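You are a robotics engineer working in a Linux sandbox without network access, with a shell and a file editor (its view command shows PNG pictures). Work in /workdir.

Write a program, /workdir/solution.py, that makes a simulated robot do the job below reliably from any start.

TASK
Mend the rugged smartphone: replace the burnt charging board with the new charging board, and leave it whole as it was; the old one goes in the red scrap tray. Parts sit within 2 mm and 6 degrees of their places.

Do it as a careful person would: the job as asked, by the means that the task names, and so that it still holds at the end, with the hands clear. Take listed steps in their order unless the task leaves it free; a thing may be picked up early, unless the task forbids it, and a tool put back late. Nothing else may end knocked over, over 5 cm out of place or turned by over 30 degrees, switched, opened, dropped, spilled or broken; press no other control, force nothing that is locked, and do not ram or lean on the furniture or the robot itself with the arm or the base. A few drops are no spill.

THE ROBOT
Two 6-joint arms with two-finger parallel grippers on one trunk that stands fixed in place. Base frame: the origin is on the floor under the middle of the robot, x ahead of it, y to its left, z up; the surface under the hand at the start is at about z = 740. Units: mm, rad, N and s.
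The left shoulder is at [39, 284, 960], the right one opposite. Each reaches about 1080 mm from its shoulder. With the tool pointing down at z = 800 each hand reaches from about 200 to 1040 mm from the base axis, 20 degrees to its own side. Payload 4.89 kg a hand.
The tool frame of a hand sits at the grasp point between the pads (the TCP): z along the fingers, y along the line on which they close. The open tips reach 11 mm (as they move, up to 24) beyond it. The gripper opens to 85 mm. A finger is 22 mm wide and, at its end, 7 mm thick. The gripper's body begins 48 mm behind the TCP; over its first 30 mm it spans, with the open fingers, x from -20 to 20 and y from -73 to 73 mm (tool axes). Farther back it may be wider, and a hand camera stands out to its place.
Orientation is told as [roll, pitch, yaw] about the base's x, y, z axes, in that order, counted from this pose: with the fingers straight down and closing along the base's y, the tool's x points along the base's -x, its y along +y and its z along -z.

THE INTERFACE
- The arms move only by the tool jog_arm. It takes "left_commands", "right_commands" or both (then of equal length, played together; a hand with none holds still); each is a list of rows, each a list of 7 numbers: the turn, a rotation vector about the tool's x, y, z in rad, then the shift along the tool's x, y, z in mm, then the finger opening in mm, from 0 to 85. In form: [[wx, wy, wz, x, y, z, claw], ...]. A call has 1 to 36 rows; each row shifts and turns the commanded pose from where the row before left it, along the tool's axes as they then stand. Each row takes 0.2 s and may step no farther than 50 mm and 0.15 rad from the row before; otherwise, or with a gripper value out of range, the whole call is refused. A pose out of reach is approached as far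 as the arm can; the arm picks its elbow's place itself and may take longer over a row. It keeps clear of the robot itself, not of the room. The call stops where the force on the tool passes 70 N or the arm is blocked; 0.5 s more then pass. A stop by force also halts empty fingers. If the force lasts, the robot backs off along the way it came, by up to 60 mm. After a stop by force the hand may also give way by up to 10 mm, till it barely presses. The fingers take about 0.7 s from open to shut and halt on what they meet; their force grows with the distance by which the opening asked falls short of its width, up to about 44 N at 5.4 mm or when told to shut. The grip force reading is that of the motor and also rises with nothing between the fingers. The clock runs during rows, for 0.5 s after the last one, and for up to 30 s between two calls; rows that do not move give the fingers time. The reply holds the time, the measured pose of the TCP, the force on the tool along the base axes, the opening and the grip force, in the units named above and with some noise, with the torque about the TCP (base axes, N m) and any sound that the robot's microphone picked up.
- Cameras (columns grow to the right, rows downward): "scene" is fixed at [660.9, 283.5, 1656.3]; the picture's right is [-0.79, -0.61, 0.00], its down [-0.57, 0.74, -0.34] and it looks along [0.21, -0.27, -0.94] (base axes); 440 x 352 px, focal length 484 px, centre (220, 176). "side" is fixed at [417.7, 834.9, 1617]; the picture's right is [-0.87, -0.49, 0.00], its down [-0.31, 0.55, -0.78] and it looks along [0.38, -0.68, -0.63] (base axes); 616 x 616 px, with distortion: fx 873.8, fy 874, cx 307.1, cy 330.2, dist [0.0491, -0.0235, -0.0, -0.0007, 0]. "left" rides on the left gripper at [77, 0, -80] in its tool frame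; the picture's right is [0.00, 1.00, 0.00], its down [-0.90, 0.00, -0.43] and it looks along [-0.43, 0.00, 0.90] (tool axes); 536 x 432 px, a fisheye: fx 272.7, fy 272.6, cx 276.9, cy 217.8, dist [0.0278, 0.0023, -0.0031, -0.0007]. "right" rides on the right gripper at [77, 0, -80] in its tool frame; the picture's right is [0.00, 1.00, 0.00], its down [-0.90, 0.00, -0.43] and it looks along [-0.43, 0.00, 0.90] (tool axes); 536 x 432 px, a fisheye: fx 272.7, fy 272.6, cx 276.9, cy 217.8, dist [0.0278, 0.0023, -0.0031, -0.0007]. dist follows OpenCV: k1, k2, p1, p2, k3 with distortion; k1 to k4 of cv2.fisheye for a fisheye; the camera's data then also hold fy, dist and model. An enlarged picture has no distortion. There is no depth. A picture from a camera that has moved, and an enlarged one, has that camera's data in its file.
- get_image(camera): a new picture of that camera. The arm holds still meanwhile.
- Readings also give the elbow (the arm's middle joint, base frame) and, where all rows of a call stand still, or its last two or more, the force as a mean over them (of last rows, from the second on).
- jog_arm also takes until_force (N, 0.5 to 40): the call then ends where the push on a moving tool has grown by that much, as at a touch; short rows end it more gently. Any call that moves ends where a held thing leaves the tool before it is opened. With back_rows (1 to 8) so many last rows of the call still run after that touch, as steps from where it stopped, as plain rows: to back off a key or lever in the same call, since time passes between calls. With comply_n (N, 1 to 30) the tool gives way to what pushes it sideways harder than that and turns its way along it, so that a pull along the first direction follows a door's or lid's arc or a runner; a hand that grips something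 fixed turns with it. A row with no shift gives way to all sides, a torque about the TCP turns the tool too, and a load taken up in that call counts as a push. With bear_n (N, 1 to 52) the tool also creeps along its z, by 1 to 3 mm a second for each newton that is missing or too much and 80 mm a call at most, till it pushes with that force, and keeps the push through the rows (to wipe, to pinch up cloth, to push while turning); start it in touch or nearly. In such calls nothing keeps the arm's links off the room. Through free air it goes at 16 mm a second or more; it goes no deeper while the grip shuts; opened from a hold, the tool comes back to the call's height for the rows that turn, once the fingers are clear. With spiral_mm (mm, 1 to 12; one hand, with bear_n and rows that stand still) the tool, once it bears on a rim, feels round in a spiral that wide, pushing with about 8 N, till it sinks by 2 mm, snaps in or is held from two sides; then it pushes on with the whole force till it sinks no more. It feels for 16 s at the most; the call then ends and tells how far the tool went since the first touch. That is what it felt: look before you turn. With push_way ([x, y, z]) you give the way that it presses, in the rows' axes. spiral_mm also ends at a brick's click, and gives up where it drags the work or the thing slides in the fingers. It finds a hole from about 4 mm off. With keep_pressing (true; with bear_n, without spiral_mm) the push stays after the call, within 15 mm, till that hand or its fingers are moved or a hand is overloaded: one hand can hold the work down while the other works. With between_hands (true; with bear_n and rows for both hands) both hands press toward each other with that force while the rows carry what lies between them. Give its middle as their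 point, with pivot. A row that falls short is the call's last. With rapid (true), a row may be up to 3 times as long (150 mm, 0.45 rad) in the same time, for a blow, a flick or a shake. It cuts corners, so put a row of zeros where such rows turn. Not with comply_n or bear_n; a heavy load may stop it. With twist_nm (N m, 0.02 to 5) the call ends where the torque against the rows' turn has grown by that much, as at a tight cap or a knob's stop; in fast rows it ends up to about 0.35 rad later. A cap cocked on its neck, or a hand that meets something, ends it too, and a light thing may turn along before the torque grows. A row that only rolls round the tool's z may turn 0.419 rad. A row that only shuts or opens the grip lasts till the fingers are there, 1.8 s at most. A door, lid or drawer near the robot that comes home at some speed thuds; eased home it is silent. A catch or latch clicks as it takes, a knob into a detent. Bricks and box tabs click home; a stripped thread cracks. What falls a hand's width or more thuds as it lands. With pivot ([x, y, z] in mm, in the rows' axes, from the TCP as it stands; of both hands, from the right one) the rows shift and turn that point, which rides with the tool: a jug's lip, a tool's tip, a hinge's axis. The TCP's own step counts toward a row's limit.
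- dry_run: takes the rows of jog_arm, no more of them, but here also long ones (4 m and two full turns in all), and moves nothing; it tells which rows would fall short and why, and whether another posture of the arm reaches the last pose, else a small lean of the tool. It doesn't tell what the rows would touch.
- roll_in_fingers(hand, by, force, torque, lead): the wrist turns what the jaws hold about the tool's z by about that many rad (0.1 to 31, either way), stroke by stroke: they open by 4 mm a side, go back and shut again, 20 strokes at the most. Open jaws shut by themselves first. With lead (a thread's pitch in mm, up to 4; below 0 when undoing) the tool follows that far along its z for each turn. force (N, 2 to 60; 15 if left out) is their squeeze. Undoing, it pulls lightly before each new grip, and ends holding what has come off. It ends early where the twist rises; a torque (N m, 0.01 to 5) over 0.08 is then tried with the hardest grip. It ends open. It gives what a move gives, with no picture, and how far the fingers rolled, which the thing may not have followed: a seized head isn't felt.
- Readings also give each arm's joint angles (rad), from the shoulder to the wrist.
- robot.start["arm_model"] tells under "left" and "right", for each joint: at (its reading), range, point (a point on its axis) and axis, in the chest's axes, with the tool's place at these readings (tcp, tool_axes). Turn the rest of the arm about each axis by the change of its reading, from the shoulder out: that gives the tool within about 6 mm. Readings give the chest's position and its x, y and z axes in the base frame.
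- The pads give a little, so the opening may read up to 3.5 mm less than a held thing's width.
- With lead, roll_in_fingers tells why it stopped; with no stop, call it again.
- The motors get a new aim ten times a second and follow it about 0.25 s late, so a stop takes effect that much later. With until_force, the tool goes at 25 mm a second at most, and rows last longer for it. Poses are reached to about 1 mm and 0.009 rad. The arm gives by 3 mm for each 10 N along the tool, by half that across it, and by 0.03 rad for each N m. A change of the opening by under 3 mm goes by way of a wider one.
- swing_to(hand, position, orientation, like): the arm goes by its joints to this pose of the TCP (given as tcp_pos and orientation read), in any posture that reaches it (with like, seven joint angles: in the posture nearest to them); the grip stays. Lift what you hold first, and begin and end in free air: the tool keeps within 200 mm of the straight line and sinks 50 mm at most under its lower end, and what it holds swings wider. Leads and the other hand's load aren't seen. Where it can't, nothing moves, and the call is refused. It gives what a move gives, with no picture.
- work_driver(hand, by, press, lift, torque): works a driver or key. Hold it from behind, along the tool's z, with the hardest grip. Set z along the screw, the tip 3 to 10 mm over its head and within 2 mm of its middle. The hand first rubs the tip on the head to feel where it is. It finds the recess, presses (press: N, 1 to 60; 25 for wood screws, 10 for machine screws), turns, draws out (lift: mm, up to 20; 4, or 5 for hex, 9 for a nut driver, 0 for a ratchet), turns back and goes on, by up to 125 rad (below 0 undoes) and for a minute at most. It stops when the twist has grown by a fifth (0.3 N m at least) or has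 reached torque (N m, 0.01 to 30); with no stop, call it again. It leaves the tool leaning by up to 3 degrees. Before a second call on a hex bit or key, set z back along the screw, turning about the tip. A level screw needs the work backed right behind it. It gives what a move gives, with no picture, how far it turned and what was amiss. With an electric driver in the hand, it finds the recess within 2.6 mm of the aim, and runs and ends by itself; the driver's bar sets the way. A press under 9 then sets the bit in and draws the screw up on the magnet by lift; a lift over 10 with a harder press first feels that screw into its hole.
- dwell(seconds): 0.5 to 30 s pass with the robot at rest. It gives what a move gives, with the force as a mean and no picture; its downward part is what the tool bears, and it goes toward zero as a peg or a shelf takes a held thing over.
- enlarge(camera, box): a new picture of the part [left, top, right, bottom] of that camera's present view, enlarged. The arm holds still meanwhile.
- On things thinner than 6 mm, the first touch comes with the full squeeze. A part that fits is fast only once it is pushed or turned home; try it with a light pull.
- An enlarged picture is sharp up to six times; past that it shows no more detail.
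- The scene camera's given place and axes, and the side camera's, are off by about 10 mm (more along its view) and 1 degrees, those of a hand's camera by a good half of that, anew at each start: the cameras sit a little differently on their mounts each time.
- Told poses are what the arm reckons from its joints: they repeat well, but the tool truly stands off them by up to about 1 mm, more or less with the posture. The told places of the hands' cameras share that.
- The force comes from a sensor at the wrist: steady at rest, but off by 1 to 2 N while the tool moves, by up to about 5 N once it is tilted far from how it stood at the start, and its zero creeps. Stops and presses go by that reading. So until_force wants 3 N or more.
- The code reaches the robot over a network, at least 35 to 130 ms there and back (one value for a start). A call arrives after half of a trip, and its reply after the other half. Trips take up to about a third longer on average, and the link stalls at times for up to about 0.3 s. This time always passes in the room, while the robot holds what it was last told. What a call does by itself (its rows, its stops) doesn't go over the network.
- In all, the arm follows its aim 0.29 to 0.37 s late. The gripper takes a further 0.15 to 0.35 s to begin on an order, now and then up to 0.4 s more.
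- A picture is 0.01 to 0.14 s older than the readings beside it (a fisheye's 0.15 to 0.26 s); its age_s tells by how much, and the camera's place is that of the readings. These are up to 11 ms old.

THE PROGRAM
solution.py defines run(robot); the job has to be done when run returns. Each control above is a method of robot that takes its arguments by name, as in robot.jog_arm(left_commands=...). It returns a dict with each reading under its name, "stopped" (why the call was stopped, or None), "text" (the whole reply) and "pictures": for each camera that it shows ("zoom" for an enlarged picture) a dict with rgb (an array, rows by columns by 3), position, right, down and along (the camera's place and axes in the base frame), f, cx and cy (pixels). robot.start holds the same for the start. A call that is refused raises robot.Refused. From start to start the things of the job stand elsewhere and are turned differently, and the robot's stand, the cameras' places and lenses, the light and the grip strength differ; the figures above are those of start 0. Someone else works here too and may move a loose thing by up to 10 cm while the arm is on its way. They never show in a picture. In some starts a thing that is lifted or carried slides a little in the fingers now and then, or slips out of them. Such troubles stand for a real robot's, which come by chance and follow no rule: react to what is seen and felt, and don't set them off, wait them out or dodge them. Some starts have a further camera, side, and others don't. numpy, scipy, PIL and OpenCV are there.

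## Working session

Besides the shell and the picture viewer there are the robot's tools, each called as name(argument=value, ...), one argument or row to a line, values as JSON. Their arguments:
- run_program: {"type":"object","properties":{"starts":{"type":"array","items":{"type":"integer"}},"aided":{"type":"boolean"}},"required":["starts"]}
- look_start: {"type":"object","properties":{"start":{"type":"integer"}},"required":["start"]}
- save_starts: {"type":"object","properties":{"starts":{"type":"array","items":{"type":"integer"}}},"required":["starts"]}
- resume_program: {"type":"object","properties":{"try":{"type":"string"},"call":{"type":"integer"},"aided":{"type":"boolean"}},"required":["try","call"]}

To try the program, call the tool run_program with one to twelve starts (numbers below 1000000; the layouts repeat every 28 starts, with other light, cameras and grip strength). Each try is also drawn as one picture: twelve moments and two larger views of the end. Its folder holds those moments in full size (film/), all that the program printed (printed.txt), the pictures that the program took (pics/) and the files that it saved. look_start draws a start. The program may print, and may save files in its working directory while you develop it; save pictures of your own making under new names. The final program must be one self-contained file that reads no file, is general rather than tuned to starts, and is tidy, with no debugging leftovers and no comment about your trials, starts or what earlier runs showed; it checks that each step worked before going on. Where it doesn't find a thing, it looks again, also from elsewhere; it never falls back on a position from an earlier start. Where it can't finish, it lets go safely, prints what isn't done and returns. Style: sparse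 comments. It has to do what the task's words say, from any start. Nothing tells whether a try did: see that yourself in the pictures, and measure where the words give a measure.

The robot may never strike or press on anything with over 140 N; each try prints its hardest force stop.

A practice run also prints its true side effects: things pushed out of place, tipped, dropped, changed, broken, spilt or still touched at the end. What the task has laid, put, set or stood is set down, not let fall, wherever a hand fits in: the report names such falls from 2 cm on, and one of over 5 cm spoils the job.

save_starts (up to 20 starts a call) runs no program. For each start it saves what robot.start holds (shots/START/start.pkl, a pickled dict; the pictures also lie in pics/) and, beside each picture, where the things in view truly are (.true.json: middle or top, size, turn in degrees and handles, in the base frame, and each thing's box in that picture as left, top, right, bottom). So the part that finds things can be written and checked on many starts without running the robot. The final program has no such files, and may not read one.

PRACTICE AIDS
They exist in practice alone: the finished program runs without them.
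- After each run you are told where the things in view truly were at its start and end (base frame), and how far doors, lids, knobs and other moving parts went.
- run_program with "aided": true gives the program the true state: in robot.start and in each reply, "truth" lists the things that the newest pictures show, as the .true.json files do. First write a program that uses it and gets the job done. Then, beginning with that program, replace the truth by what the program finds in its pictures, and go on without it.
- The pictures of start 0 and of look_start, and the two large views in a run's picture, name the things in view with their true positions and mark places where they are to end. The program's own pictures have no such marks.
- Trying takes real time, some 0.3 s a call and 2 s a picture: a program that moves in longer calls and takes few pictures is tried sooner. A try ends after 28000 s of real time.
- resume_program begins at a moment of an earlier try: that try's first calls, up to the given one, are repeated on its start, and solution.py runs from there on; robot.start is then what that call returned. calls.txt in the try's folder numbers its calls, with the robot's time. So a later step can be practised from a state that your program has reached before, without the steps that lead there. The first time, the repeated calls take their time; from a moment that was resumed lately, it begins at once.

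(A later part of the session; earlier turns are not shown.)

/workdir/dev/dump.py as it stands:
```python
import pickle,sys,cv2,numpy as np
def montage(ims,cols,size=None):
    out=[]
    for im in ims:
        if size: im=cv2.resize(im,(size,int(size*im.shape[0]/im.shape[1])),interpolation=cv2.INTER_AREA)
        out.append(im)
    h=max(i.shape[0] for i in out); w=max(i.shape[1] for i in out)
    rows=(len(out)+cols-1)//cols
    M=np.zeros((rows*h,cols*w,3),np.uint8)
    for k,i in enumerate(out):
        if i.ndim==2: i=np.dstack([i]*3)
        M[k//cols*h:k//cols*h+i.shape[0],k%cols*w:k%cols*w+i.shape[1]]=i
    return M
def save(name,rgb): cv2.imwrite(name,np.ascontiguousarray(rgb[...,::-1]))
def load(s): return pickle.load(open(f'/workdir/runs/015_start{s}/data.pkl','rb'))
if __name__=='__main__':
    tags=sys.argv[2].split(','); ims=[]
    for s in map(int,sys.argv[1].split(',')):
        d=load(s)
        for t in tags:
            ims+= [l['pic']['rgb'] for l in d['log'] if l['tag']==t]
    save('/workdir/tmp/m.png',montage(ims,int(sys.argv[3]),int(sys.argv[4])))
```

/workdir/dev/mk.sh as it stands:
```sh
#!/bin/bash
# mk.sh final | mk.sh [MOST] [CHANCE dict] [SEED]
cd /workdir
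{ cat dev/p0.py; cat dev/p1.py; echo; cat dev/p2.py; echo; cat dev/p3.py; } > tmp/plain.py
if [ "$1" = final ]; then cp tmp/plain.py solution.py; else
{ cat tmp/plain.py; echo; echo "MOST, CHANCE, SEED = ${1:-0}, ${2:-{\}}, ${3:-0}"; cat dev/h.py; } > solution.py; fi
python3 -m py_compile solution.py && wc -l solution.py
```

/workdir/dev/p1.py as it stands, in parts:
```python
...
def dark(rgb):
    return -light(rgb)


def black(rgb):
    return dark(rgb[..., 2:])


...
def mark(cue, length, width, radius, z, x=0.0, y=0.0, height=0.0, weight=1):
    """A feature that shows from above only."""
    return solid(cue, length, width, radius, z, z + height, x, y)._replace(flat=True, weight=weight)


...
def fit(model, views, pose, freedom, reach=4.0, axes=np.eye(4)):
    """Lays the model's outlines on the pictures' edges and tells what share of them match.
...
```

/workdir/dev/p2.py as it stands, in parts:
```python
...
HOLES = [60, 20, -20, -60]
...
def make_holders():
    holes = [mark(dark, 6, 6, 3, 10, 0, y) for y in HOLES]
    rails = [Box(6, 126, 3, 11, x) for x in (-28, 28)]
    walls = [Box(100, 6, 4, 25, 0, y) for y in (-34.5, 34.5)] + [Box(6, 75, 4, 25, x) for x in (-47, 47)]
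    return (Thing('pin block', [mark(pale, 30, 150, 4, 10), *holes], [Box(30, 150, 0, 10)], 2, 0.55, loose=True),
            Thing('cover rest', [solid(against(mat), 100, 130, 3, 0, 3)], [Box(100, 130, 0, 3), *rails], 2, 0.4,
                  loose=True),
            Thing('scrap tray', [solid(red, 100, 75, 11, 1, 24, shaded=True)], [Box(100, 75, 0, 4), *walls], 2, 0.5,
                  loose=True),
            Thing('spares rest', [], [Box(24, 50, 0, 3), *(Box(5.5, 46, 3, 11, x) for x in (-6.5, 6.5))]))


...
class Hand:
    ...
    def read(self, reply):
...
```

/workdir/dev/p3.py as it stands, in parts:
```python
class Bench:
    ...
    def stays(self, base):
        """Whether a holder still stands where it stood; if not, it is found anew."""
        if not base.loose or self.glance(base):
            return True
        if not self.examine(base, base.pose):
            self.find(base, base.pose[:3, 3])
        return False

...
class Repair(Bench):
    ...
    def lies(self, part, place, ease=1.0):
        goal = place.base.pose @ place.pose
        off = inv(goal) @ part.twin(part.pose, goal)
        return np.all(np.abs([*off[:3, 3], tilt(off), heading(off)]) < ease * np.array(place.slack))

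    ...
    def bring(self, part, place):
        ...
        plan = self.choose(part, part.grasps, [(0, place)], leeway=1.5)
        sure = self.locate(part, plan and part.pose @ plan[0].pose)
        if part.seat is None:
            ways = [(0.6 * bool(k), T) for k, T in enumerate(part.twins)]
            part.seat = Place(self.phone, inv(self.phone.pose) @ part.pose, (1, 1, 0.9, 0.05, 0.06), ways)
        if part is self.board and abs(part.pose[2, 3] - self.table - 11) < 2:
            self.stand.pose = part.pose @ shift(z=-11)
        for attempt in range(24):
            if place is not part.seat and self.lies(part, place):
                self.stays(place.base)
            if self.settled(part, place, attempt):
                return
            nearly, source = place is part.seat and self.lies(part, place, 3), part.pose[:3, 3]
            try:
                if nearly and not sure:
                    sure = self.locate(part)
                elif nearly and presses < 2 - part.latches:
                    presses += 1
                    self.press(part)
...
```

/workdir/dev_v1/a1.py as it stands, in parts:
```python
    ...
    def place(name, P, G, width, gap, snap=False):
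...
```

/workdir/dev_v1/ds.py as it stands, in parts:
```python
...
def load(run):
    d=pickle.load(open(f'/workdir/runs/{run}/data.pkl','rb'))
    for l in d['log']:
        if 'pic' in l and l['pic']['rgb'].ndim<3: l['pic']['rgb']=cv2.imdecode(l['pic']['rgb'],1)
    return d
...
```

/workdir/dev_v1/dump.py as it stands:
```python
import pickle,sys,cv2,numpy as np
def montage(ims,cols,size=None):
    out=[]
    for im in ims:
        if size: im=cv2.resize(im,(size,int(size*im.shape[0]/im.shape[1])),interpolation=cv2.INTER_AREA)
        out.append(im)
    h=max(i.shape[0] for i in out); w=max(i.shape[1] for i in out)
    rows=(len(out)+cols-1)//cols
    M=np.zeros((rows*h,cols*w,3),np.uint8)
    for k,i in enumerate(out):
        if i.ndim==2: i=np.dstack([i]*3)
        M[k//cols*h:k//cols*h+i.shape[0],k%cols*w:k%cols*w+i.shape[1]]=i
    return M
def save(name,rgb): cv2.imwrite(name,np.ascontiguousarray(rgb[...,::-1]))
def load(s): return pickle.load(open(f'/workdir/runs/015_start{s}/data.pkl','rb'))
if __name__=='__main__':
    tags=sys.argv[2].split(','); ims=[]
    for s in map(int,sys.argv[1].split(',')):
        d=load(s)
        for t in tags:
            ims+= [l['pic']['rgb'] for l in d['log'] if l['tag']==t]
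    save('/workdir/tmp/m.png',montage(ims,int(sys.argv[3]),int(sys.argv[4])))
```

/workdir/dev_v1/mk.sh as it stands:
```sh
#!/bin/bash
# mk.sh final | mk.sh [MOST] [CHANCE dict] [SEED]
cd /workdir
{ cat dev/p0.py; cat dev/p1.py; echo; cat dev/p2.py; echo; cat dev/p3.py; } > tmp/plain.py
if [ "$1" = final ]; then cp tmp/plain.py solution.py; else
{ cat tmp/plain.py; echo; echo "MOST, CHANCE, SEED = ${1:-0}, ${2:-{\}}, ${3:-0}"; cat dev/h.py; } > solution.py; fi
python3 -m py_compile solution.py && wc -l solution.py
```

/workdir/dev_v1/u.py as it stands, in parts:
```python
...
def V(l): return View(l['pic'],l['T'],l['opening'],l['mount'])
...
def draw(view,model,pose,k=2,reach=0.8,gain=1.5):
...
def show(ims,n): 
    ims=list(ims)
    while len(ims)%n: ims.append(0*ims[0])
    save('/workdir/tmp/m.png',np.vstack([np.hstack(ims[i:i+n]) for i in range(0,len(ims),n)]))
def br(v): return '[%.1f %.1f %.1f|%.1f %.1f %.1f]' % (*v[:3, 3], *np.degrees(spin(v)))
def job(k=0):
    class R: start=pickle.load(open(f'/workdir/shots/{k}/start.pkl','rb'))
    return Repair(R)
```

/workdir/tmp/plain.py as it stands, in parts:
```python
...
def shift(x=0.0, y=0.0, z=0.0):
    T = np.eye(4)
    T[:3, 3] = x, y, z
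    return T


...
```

```bash
cd /workdir && export OMP_NUM_THREADS=1 && sed -n '/ 93  160.8/,/ 132  211.6/p' runs/027_start7/notes.txt | cut -c1-200 | head -40; cat dev/ds.py; python3 - <<'E'
import sys; sys.path.insert(0,'dev')
from u import *
d=load('runs/027_start7/data.pkl')
j=job(7)
ims=[]
for l in d['log']:
    if 'glance pin' in l['tag'] and int(l['tag'].split()[0])<135:
        print(l['tag'], br(l['poses']['pin block']))
        v=V(l); ims.append(cv2.resize(draw(v,j.block.model,l['poses']['pin block'],1),(480,480)))
show(ims[-6:],3)
E
```

```text
  93  160.8  215      fit F([822.3 -39.7 739.0|0 0 -0] sh0.69 sc53)
  93  160.8  215    < glance pin block True [822.3 -39.7 739.0|0 0 -0] err [0.3, 0.3, -1.0] true [822.0, -40.0, 745.0] yaw 0.0 tilt 0 (mine -0 0) 
  93  160.8  215  < bring    
  93  160.8  215  > bring corner guard 4 P(pin block)
  95  163.9  219      fit F([727.2 173.4 772.0|-0 0 0] sh1.00 sc29)
  95  163.9  219    < glance corner guard 4 True [727.2 173.4 772.0|-0 0 0] err [0.2, 0.4, -0.5] true [727.0, 173.0, 774.0] yaw 0.0 tilt 0 (mine 0 0) 
  95  163.9  219    < plan corner guard 4 (G([-0.7 0.0 26.1|0 -4 0] w15 1.00) P(pin block) [0.0 0.0 0.0|0 0 0])  
  95  163.9  219    > pick corner guard 4 G([-0.7 0.0 26.1|0 -4 0] w15 1.00)
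 104  175.6  230      . None ['heard: pop'] [727.0, 173.4, 803.9] [0.3, -0.2, 0.1] 14.8
 104  175.6  230    < pick  G([-0.3 0.0 25.4|0 -4 0] w15 1.00)  
 104  175.6  230    > deliver corner guard 4 G([-0.3 0.0 25.4|0 -4 0] w15 1.00) P(pin block) [0.0 0.0 0.0|0 0 0]
 106  180.5  238        fit F([822.3 -39.9 739.0|0 0 -0] sh0.69 sc52)
 106  180.5  238      < glance pin block True [822.3 -39.9 739.0|0 0 -0] err [0.3, 0.1, -1.0] true [822.0, -40.0, 745.0] yaw 0.0 tilt 0 (mine -0 0) 
 107  180.5  239        fit F([822.0 -99.7 792.9|-0 -0 -0] sh1.00 sc11)
 107  180.5  239        fit F([822.3 -99.7 792.4|-0 0 -0] sh1.00 sc15)
 107  180.5  239        fit F([822.5 -99.7 792.2|-0 1 -0] sh1.00 sc15)
 107  180.5  239      < in_hand corner guard 4 G([-0.3 0.3 25.4|0 -4 0] w15 1.00) moved [-0.0 -0.3 0.0|0 -0 0] err [0.3, 0.3, -0.2] true [822.0, -100.0, 795.0] yaw -1.0 tilt 0 (mine -0 0) 
 109  184.7  244      feel corner guard 4 True  dz 0.9 before [-0.25  0.06] after [-0.45  0.26] df [-0.2  0.   0.1]
 111  187.2  247    < deliver    
 113  189.3  249      fit F([821.9 -99.4 749.0|-0 0 -1] sh1.00 sc28)
 113  189.3  249    < glance corner guard 4 True [821.9 -99.4 749.0|-0 0 -1] err [0.9, 0.6, -0.5] true [821.0, -100.0, 751.0] yaw -1.0 tilt 0 (mine -1 0) 
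 114  189.3  251      fit F([822.4 -44.5 739.2|0 0 -0] sh0.60 sc37)
 114  189.3  251    < glance pin block True [822.4 -44.5 739.2|0 0 -0] !!err [0.4, -4.5, -0.8] true [822.0, -40.0, 745.0] yaw 0.0 tilt 0 (mine -0 0) 
 114  189.3  251    < plan corner guard 4 (G([-0.7 0.0 26.1|0 -4 0] w15 1.00) P(pin block) [0.0 0.0 0.0|0 0 0])  
 114  189.3  251    > pick corner guard 4 G([-0.7 0.0 26.1|0 -4 0] w15 1.00)
 120  197.7  260    < pick  G([-0.8 0.0 26.6|0 -4 0] w15 1.00)  
 120  197.7  260    > deliver corner guard 4 G([-0.8 0.0 26.6|0 -4 0] w15 1.00) P(pin block) [0.0 0.0 0.0|0 0 0]
 122  200.0  264        fit F([822.4 -39.9 739.3|0 0 -0] sh0.72 sc54)
 122  200.0  264      < glance pin block True [822.4 -39.9 739.3|0 0 -0] err [0.4, 0.1, -0.7] true [822.0, -40.0, 745.0] yaw 0.0 tilt 0 (mine -0 0) 
 123  200.0  265        fit F([822.3 -103.7 791.9|0 0 -1] sh1.00 sc14)
 123  200.0  265        fit F([822.2 -103.7 792.1|0 0 -1] sh1.00 sc14)
 123  200.0  265        fit F([822.4 -103.7 791.7|0 1 -1] sh1.00 sc15)
 123  200.0  265      < in_hand corner guard 4 G([-0.8 0.2 26.6|0 -4 0] w15 1.00) moved [0.0 -0.2 0.0|0 -0 0] err [0.1, 0.3, -0.8] true [822.0, -104.0, 794.0] yaw -1.0 tilt 1 (mine -1 0) 
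 127  206.5  274      feel corner guard 4 True  dz -0.3 before [ 0.15 -0.03] after [ 0.45 -0.13] df [-0.1 -0.3  1.1]
 129  209.5  277    < deliver    
 131  211.6  280      fit F([822.5 -100.0 749.3|-0 0 -0] sh1.00 sc28)
 131  211.6  280    < glance corner guard 4 True [822.5 -100.0 749.3|-0 0 -0] err [0.5, 0.0, -0.2] true [822.0, -100.0, 751.0] yaw 0.0 tilt 0 (mine -0 0) 
 132  211.6  281      fit F([822.2 -44.6 739.4|0 0 -0] sh0.61 sc40)
import pickle,sys,cv2,numpy as np
sys.path.insert(0,'/workdir/dev')
from dump import montage,save
def load(run):
    d=pickle.load(open(f'/workdir/runs/{run}/data.pkl','rb'))
    for l in d['log']:
        if 'pic' in l and l['pic']['rgb'].ndim<3: l['pic']['rgb']=cv2.imdecode(l['pic']['rgb'],1)
    return d
def label(im,t):
    im=im.copy(); cv2.putText(im,t,(4,18),0,0.6,(255,255,0),1,cv2.LINE_AA); return im
if __name__=='__main__':
    d=load(sys.argv[1])
    if len(sys.argv)==2: print([(i,l['tag']) for i,l in enumerate(d['log'])])
    else: save('/workdir/tmp/m.png',montage([label(d['log'][i]['pic']['rgb'],f"{i} {d['log'][i]['tag']}") for i in map(int,sys.argv[2].split(','))],int(sys.argv[3]),int(sys.argv[4])))Traceback (most recent call last):
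  File "<stdin>", line 3, in <module>
  File "/workdir/dev/ds.py", line 5, in load
    d=pickle.load(open(f'/workdir/runs/{run}/data.pkl','rb'))
                  ~~~~^^^^^^^^^^^^^^^^^^^^^^^^^^^^^^^^^^^^^^
FileNotFoundError: [Errno 2] No such file or directory: '/workdir/runs/runs/027_start7/data.pkl/data.pkl'
```

```bash
cd /workdir && export OMP_NUM_THREADS=1 && python3 - <<'E'
import sys; sys.path.insert(0,'dev')
from u import *
d=load('027_start7')
j=job(7)
ims=[]
for l in d['log']:
    if 'glance pin' in l['tag'] and int(l['tag'].split()[0])<135:
        print(l['tag'], br(l['poses']['pin block']))
        v=V(l); ims.append(cv2.resize(draw(v,j.block.model,l['poses']['pin block'],1),(480,480)))
show(ims[-6:],3)
E
```

```text
43 glance pin block [822.2 -39.8 739.2|0.0 0.0 -0.1]
54 glance pin block [822.4 -39.7 739.2|0.0 0.0 -0.1]
65 glance pin block [822.2 -39.8 739.3|0.0 0.0 -0.1]
74 glance pin block [822.4 -39.9 739.1|0.0 0.0 -0.0]
84 glance pin block [822.3 -39.9 739.1|0.0 0.0 -0.2]
93 glance pin block [822.2 -40.0 739.1|0.0 0.0 -0.1]
106 glance pin block [822.3 -39.7 739.0|0.0 0.0 -0.1]
114 glance pin block [822.3 -39.9 739.0|0.0 0.0 -0.2]
122 glance pin block [822.4 -44.5 739.2|0.0 0.0 -0.2]
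132 glance pin block [822.4 -39.9 739.3|0.0 0.0 -0.1]
```

View /workdir/tmp/m.png

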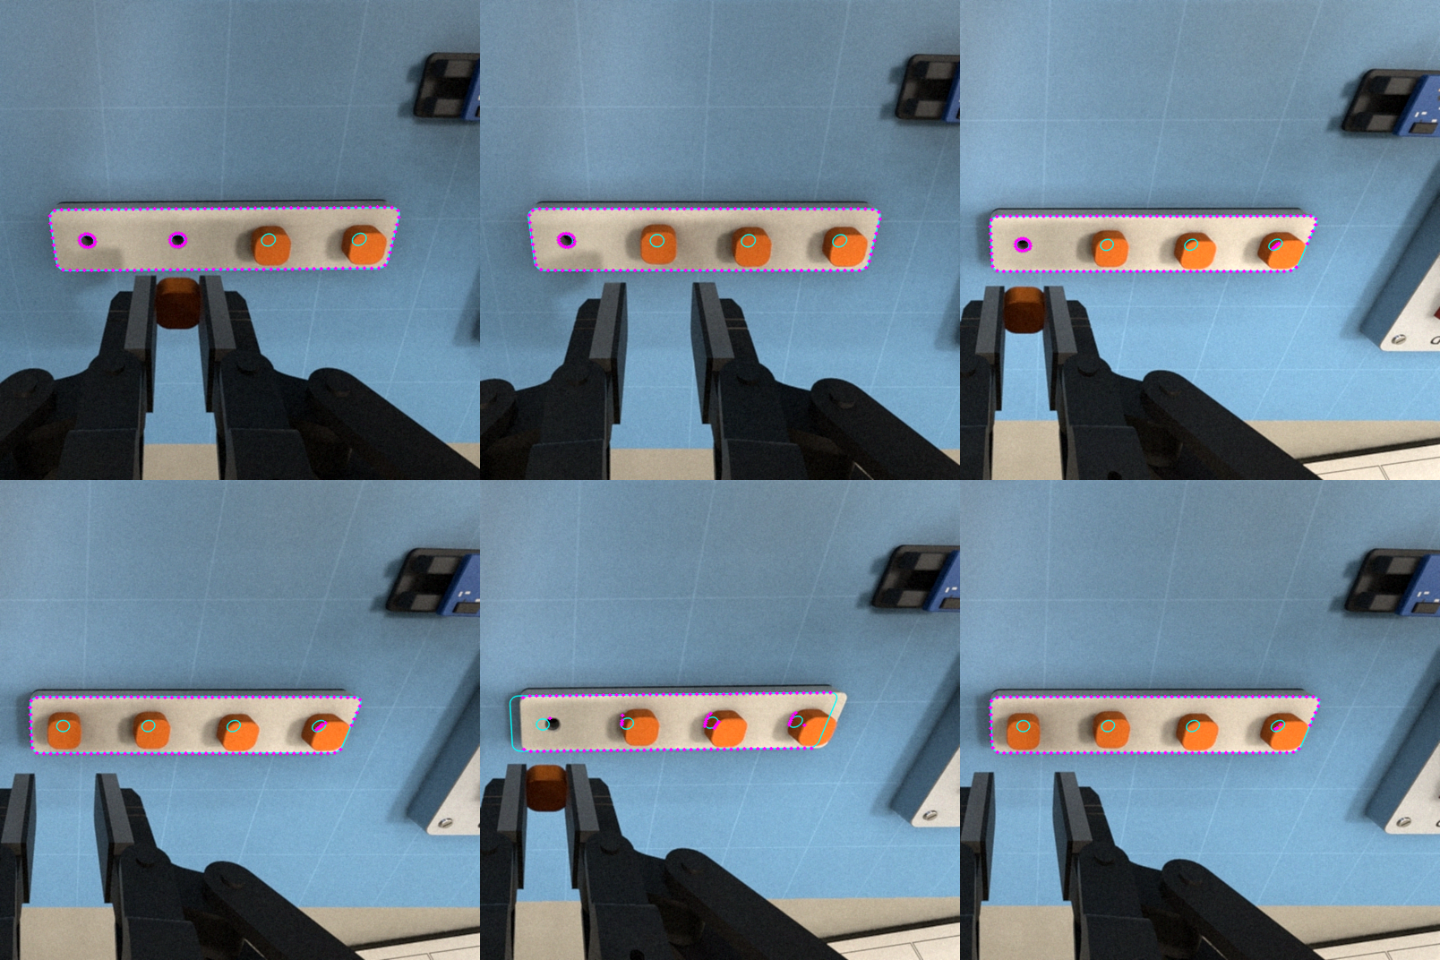

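```bash
cd /workdir && export OMP_NUM_THREADS=1 && python3 - <<'E'
s=open('dev/p1.py').read()
s=s.replace("    return dark(rgb[..., 2:])","    return dark(rgb.max(-1, keepdims=True))")
open('dev/p1.py','w').write(s)
s=open('dev/p2.py').read()
s=s.replace("holes = [mark(dark, 6, 6, 3, 10, 0, y) for y in HOLES]","holes = [mark(black, 6, 6, 3, 10, 0, y) for y in HOLES]")
open('dev/p2.py','w').write(s)
s=open('dev/p3.py').read()
s=s.replace("""            if place is not part.seat and self.lies(part, place):
                self.stays(place.base)
""","""            if place.base is self.tray and self.lies(part, place):
                self.stays(self.tray)
""")
open('dev/p3.py','w').write(s)
E
python3 - <<'E'
import sys; sys.path.insert(0,'dev')
from u import *
for run in ('027_start7','027_start21','027_start0'):
  d=load(run)
  j=job(7); p0=None
  for l in d['log']:
    if 'glance pin' in l['tag']:
        if p0 is None: p0=l['poses']['pin block']
        v=V(l); out=[]
        for dy in (0,-4,4):
            f=fit(j.block.model,[v],shift(0,dy)@p0,(4,4,.3,0,0,.04),8); out.append('%.1f %.1f sh%.2f sc%.0f'%(*(f.pose-p0)[:2,3],f.share,f.score))
        print(l['tag'],' | '.join(out))
E
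cat dev/ev.py; ls tmp/set_*
```

```text
43 glance pin block 0.1 0.1 sh0.94 sc76 | 0.2 0.1 sh0.94 sc75 | 0.1 0.1 sh0.94 sc75
54 glance pin block -0.0 -0.0 sh0.84 sc70 | -0.0 -0.0 sh0.84 sc69 | -0.0 -0.0 sh0.84 sc69
65 glance pin block 0.1 -0.2 sh0.83 sc66 | 0.1 -0.2 sh0.83 sc66 | 0.1 -0.2 sh0.83 sc66
74 glance pin block 0.1 -0.2 sh0.78 sc61 | 0.1 -0.2 sh0.78 sc61 | 0.1 -0.2 sh0.78 sc61
84 glance pin block -0.1 -0.3 sh0.77 sc61 | -0.1 -0.3 sh0.77 sc61 | -0.1 -0.3 sh0.77 sc60
93 glance pin block -0.0 0.0 sh0.69 sc53 | -0.0 0.0 sh0.69 sc53 | -0.0 0.0 sh0.69 sc53
106 glance pin block 0.0 -0.1 sh0.69 sc51 | 0.0 -0.1 sh0.69 sc51 | 0.0 -0.1 sh0.69 sc51
114 glance pin block 0.1 -0.2 sh0.61 sc45 | 0.1 -4.9 sh0.57 sc36 | 0.1 -0.2 sh0.61 sc45
122 glance pin block 0.2 -0.1 sh0.71 sc53 | 0.2 -0.1 sh0.71 sc53 | 0.2 -0.1 sh0.71 sc53
132 glance pin block 0.1 -0.3 sh0.61 sc45 | 0.0 -4.8 sh0.58 sc36 | 0.1 -0.3 sh0.61 sc44
139 glance pin block 0.2 -0.1 sh0.69 sc51 | 0.2 -0.1 sh0.69 sc51 | 0.2 -0.1 sh0.69 sc51
148 glance pin block 0.2 -0.1 sh0.62 sc46 | 0.2 -0.2 sh0.62 sc46 | 0.2 -0.1 sh0.62 sc46
155 glance pin block 0.2 -0.2 sh0.71 sc53 | 0.2 -0.2 sh0.71 sc52 | 0.2 -0.2 sh0.71 sc52
167 glance pin block 0.2 -0.2 sh0.62 sc46 | 0.2 -0.2 sh0.62 sc46 | 0.2 -0.2 sh0.62 sc46
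176 glance pin block 0.4 -0.5 sh0.70 sc52 | 0.4 -0.5 sh0.70 sc52 | 0.4 -0.5 sh0.70 sc52
187 glance pin block 0.3 -0.3 sh0.62 sc45 | 0.2 -5.1 sh0.57 sc34 | 0.3 -0.3 sh0.62 sc45
210 glance pin block 0.4 -0.5 sh0.69 sc50 | 0.4 -0.5 sh0.68 sc49 | 0.4 -0.5 sh0.68 sc49
219 glance pin block 0.2 -0.2 sh0.61 sc45 | 0.2 -0.2 sh0.61 sc44 | 0.2 -0.2 sh0.61 sc44
230 glance pin block 0.3 -0.7 sh0.68 sc49 | 0.3 -0.7 sh0.68 sc49 | 0.3 -0.7 sh0.67 sc47
239 glance pin block 0.3 -0.7 sh0.63 sc47 | 0.3 -0.7 sh0.62 sc45 | 0.3 -0.7 sh0.63 sc47
248 glance pin block 0.6 -0.5 sh0.71 sc54 | 0.6 -0.5 sh0.71 sc54 | 0.6 -0.5 sh0.71 sc53
256 glance pin block 0.4 -0.5 sh0.61 sc44 | 0.3 -5.2 sh0.57 sc33 | 0.4 -0.5 sh0.61 sc43
267 glance pin block 0.2 -0.7 sh0.70 sc53 | 0.2 -0.7 sh0.70 sc52 | 0.2 -0.7 sh0.70 sc52
282 glance pin block 0.2 -0.6 sh0.61 sc45 | 0.2 -0.6 sh0.61 sc44 | 0.2 -0.6 sh0.61 sc44
292 glance pin block 0.5 -0.5 sh0.70 sc53 | 0.5 -0.5 sh0.70 sc52 | 0.5 -0.5 sh0.70 sc52
296 glance pin block 0.5 -0.5 sh0.70 sc52 | 0.5 -0.5 sh0.70 sc52 | 0.5 -0.5 sh0.70 sc52
305 glance pin block 0.3 -0.6 sh0.61 sc45 | 0.3 -0.6 sh0.61 sc45 | 0.3 -0.6 sh0.61 sc45
48 glance pin block -0.1 -0.0 sh0.98 sc81 | -0.1 -0.0 sh0.98 sc81 | -0.1 0.0 sh0.98 sc81
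60 glance pin block -0.2 -0.1 sh0.88 sc70 | -0.2 -0.1 sh0.88 sc70 | -0.2 -0.1 sh0.88 sc70
72 glance pin block -0.0 -0.0 sh0.83 sc64 | -0.0 -0.0 sh0.83 sc64 | -0.0 0.0 sh0.83 sc64
81 glance pin block -0.0 0.1 sh0.78 sc61 | -0.0 0.1 sh0.78 sc60 | -0.0 0.1 sh0.78 sc60
92 glance pin block 0.1 -0.3 sh0.72 sc53 | 0.1 -0.3 sh0.72 sc52 | 0.1 -0.3 sh0.72 sc52
104 glance pin block -0.0 -0.2 sh0.67 sc48 | -0.0 -0.2 sh0.67 sc47 | -0.0 -0.2 sh0.66 sc47
114 glance pin block -0.3 0.4 sh0.71 sc52 | -0.3 0.4 sh0.70 sc51 | -0.3 0.4 sh0.71 sc51
123 glance pin block 0.1 -0.2 sh0.60 sc42 | 0.1 -0.2 sh0.60 sc41 | 0.1 -0.2 sh0.60 sc41
42 glance pin block -0.1 0.3 sh0.91 sc74 | -0.1 0.3 sh0.91 sc73 | -0.1 0.3 sh0.91 sc73
50 glance pin block 0.1 0.1 sh0.78 sc68 | 0.1 0.1 sh0.78 sc67 | 0.1 0.1 sh0.78 sc67
61 glance pin block -0.2 -0.2 sh0.79 sc61 | -0.2 -0.2 sh0.79 sc60 | -0.2 -0.2 sh0.78 sc60
69 glance pin block 0.1 0.0 sh0.74 sc61 | 0.1 0.0 sh0.74 sc60 | 0.1 0.0 sh0.74 sc60
80 glance pin block 0.1 0.1 sh0.75 sc59 | 0.1 0.1 sh0.75 sc58 | 0.1 0.1 sh0.74 sc58
92 glance pin block 0.1 0.2 sh0.70 sc54 | 0.1 0.2 sh0.70 sc54 | 0.1 0.2 sh0.70 sc54
103 glance pin block 0.4 0.2 sh0.68 sc52 | 0.4 0.2 sh0.68 sc51 | 0.4 0.2 sh0.68 sc51
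113 glance pin block 0.3 0.2 sh0.63 sc45 | 0.3 0.2 sh0.63 sc44 | 0.3 0.2 sh0.62 sc45
# ev.py KIND NAMEPART [RUNPREFIX]
import sys,glob,time
exec(open('/workdir/dev/u.py').read())
from multiprocessing import Pool
cv2.setNumThreads(1)
def setup(g):
    J=job(0); J.ground.pose=np.eye(4)
    for t in J.things: t.pose=g['poses'].get(t.name)
    J.table=J.phone.pose[2,3]
    for t,s in ((J.cover,(0,0,29)),(J.cable,(-7,-5,25)),(J.speaker,(-53.7,0,24)),(J.burnt,(-49,0,20)),(J.board,(-49,0,20))): t.seat=Place(J.phone,shift(*s),None,None)
    for l in g['views']:
        if l['pic']['rgb'].ndim<3: l['pic']['rgb']=cv2.imdecode(l['pic']['rgb'],1)
    return J,[t for t in J.things if t.name==g['name']][0],[V(l) for l in g['views']]
def vs(g,thing,pose):
    c=apply(pose,(thing.points.min(0)+thing.points.max(0))/2)
    if not g['truth']: return 999,None
    t=min(g['truth'],key=lambda t:norm(t['centre']-c)); return norm(t['centre']-c),t
def one(g):
    J,thing,views=setup(g); t0=time.process_time()
    if g['kind']=='examine':
        f=J.recognise(thing,views,g['seed']); e,t=vs(g,thing,f.pose); s,_=vs(g,thing,g['seed'])
        ok=e<3 and abs(math.degrees(tilt(f.pose))-t['tilt'])<12
        dy=(math.degrees(heading(f.pose))-t['yaw']-90+180)%360-180 if t else 0
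        return f"{'TRUE ' if ok else 'MISS ' if s<20 else 'false'} {g['run'][4:]:8s}{g['call']:4d} {g['name'][-9:]} sh {f.share:.2f} sc {f.score:4.0f} tilt {math.degrees(tilt(f.pose)):3.0f} z {f.pose[2,3]-J.table:4.1f} err {e:5.1f} seed {s:5.1f} "+(f"true tilt {t['tilt']} dyaw {dy:.0f}" if s<20 else '')
if __name__=='__main__':
    G=[g for f in sorted(glob.glob('/workdir/tmp/set_'+(sys.argv[3] if len(sys.argv)>3 else '')+'*.pkl')) for g in pickle.load(open(f,'rb')) if g['kind']==sys.argv[1] and sys.argv[2] in g['name']]
    with Pool(2) as p: print('\n'.join(sorted(filter(None,p.map(one,G,1)))))
tmp/set_025_start1.pkl
tmp/set_025_start10.pkl
tmp/set_025_start12.pkl
tmp/set_025_start15.pkl
tmp/set_025_start16.pkl
tmp/set_025_start18.pkl
tmp/set_025_start19.pkl
tmp/set_025_start2.pkl
tmp/set_025_start4.pkl
tmp/set_025_start5.pkl
tmp/set_025_start7.pkl
tmp/set_025_start8.pkl
```

```bash
cd /workdir && export OMP_NUM_THREADS=1 && time python3 dev/ev.py examine board; cat dev/evf.py; cat dev/mkset.py
```

```text
TRUE  start1    28 ing board sh 0.84 sc   64 tilt   1 z 10.8 err   0.4 seed   1.9 true tilt 0 dyaw 0
TRUE  start10   28 ing board sh 0.94 sc   77 tilt   0 z 10.8 err   1.1 seed   0.9 true tilt 0 dyaw -0
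TRUE  start10  447 ing board sh 0.80 sc   69 tilt   1 z  4.1 err   0.9 seed   3.5 true tilt 0 dyaw -1
TRUE  start10  470 ing board sh 0.71 sc   72 tilt   2 z 20.3 err   1.5 seed   1.0 true tilt 0 dyaw -0
TRUE  start12   28 ing board sh 0.96 sc  102 tilt   0 z 10.7 err   1.2 seed   2.0 true tilt 0 dyaw -0
TRUE  start15   28 ing board sh 0.98 sc   97 tilt   0 z 10.8 err   0.9 seed   1.8 true tilt 0 dyaw -0
TRUE  start15  464 ing board sh 0.91 sc  143 tilt   4 z -0.1 err   0.8 seed   1.5 true tilt 0 dyaw -1
TRUE  start15  489 ing board sh 0.99 sc  158 tilt   3 z  4.4 err   1.1 seed   3.4 true tilt 0 dyaw -1
TRUE  start15  529 ing board sh 0.92 sc  114 tilt   2 z 20.3 err   1.2 seed   1.0 true tilt 0 dyaw -1
TRUE  start16   28 ing board sh 0.97 sc   65 tilt   1 z 11.0 err   1.1 seed   1.2 true tilt 0 dyaw 0
TRUE  start18   28 ing board sh 0.90 sc   57 tilt   1 z 11.0 err   0.6 seed   0.9 true tilt 0 dyaw 0
TRUE  start18   50 ing board sh 0.96 sc   87 tilt   0 z 11.0 err   0.6 seed   0.7 true tilt 0 dyaw -0
TRUE  start19   28 ing board sh 0.89 sc   93 tilt   1 z 10.7 err   0.8 seed   1.6 true tilt 0 dyaw 0
TRUE  start19  441 ing board sh 0.91 sc  128 tilt   0 z 20.0 err   0.7 seed   0.4 true tilt 0 dyaw 0
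TRUE  start2    28 ing board sh 1.00 sc   77 tilt   1 z 10.8 err   0.5 seed   1.6 true tilt 0 dyaw 0
TRUE  start4    28 ing board sh 0.88 sc   80 tilt   1 z 11.0 err   0.7 seed   0.9 true tilt 0 dyaw -0
TRUE  start4   302 ing board sh 0.95 sc   68 tilt 175 z  3.4 err   2.0 seed   1.5 true tilt 176 dyaw 0
TRUE  start4   330 ing board sh 0.99 sc   71 tilt 175 z  3.7 err   1.9 seed   1.0 true tilt 176 dyaw 1
TRUE  start4   347 ing board sh 0.97 sc   53 tilt 173 z  3.7 err   2.0 seed   1.7 true tilt 176 dyaw -0
TRUE  start4   370 ing board sh 1.00 sc   64 tilt 175 z  3.8 err   1.7 seed   0.9 true tilt 176 dyaw -0
TRUE  start4   396 ing board sh 0.91 sc   37 tilt 173 z 23.6 err   1.9 seed   1.1 true tilt 176 dyaw 0
TRUE  start4   436 ing board sh 0.89 sc   52 tilt 177 z 23.4 err   2.0 seed   0.9 true tilt 176 dyaw 1
TRUE  start5    28 ing board sh 0.97 sc   84 tilt   1 z 10.5 err   0.7 seed   1.1 true tilt 0 dyaw -0
TRUE  start5   392 ing board sh 0.97 sc  166 tilt   2 z  3.8 err   0.5 seed   3.2 true tilt 0 dyaw -1
TRUE  start5   415 ing board sh 0.92 sc  128 tilt   0 z 19.9 err   0.3 seed   0.5 true tilt 0 dyaw 0
TRUE  start7    28 ing board sh 0.91 sc   90 tilt   2 z 10.7 err   0.9 seed   1.4 true tilt 0 dyaw -1
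TRUE  start8    28 ing board sh 0.92 sc   89 tilt   2 z 10.8 err   0.8 seed   0.9 true tilt 0 dyaw 1
TRUE  start8   449 ing board sh 0.88 sc  105 tilt   2 z 19.9 err   0.6 seed   0.5 true tilt 0 dyaw -0
false start4   320 ing board sh 0.13 sc  -50 tilt 178 z  1.1 err  21.3 seed  36.8 
exec(open('/workdir/dev/ev.py').read().split("if __name__")[0])
def field(views):
    return np.r_[np.mean([(v.tool@inv(DOWN)@shift(-25))[:2,3] for v in views],0),755]
def one(g):
    J,thing,views=setup(g); c=field(views)
    tr=[t for t in g['truth'] if np.abs(np.array(t['centre'])-c)[:2].max()<90 and not J.rival(thing,shift(*t['centre']))]
    if not tr: return
    g['truth']=tr
    t0=time.process_time(); ps=J.guesses(thing,views,c[:2],90,J.table+np.arange(0,40,6),3); dt=time.process_time()-t0
    e=[min(norm((p[:3,3]-t['centre'])[:2]) for t in tr) for p in ps]
    k=next((i for i,x in enumerate(e) if x<8),-1)
    return f"{g['name'][:12]:12s} {g['run'][4:]:8s}{g['call']:4d} rank {k} of {len(ps)} dxy {e[k] if e else 0:.1f} dz {ps[k][2,3]-tr[0]['centre'][2] if e else 0:.1f} true {tr[0]['centre']} tilt {tr[0]['tilt']} cpu {dt:.1f}"
G=[g for f in sorted(glob.glob('/workdir/tmp/set_*.pkl')) for g in pickle.load(open(f,'rb')) if g['kind']=='find']
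with Pool(2) as p: print('\n'.join(sorted(filter(None,p.map(one,G,1)))))
# collects examine / find view groups with truth into tmp/set_<run>.pkl
import sys,glob,re,os
exec(open('/workdir/dev/u.py').read())
TN={'new charging board':'charging board','scrap tray':'red scrap tray'}
for run in sorted(os.path.basename(p) for a in sys.argv[1:] for p in glob.glob(f'/workdir/runs/{a}*')):
    d=pickle.load(open(f'/workdir/runs/{run}/data.pkl','rb')); notes=open(f'/workdir/runs/{run}/notes.txt').read().split('\n')
    out=[]; log=d['log']; i=0
    while i<len(log):
        w=log[i]['tag'].split(' ',2)
        if len(w)<3 or w[1] not in('examine','find') or not log[i].get('poses') or w[2] in('pin block','scrap tray','cover rest'): i+=1; continue
        n=3 if w[1]=='examine' else 2; g=log[i:i+n]; i+=n; call=int(w[0])
        if any(l['tag'].split(' ',1)[1]!=w[1]+' '+w[2] for l in g): i-=n-1; continue
        seed=None
        if n==3:
            m=[re.search(r'\[(\S+) (\S+) (\S+)\|(\S+) (\S+) (\S+)\]',l) for l in notes if '> examine '+w[2] in l and int(l.split()[0])<call][-1]
            v=list(map(float,m.groups())); seed=shift(*v[:3])@turn(*np.radians(v[3:]))
        name=w[2].rstrip(' 1234'); name=TN.get(name,name)
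        tr={tuple(t['centre']):t for l in g for t in l['truth'] if t['name']==name}
        out.append(dict(run=run,call=call,kind=w[1],name=w[2],views=[{k:l[k] for k in('pic','T','opening','mount')} for l in g],seed=seed,poses=g[0]['poses'],truth=list(tr.values())))
    pickle.dump(out,open(f'/workdir/tmp/set_{run}.pkl','wb')); print(run,len(out))
real	1m48.626s
user	3m27.931s
sys	0m0.416s
```

```bash
cd /workdir && dev/mk.sh 4 "{'loudspeaker':0.3,'burnt charging board':0.4,'new charging board':0.4}" 1
```

```text
1302 solution.py
```

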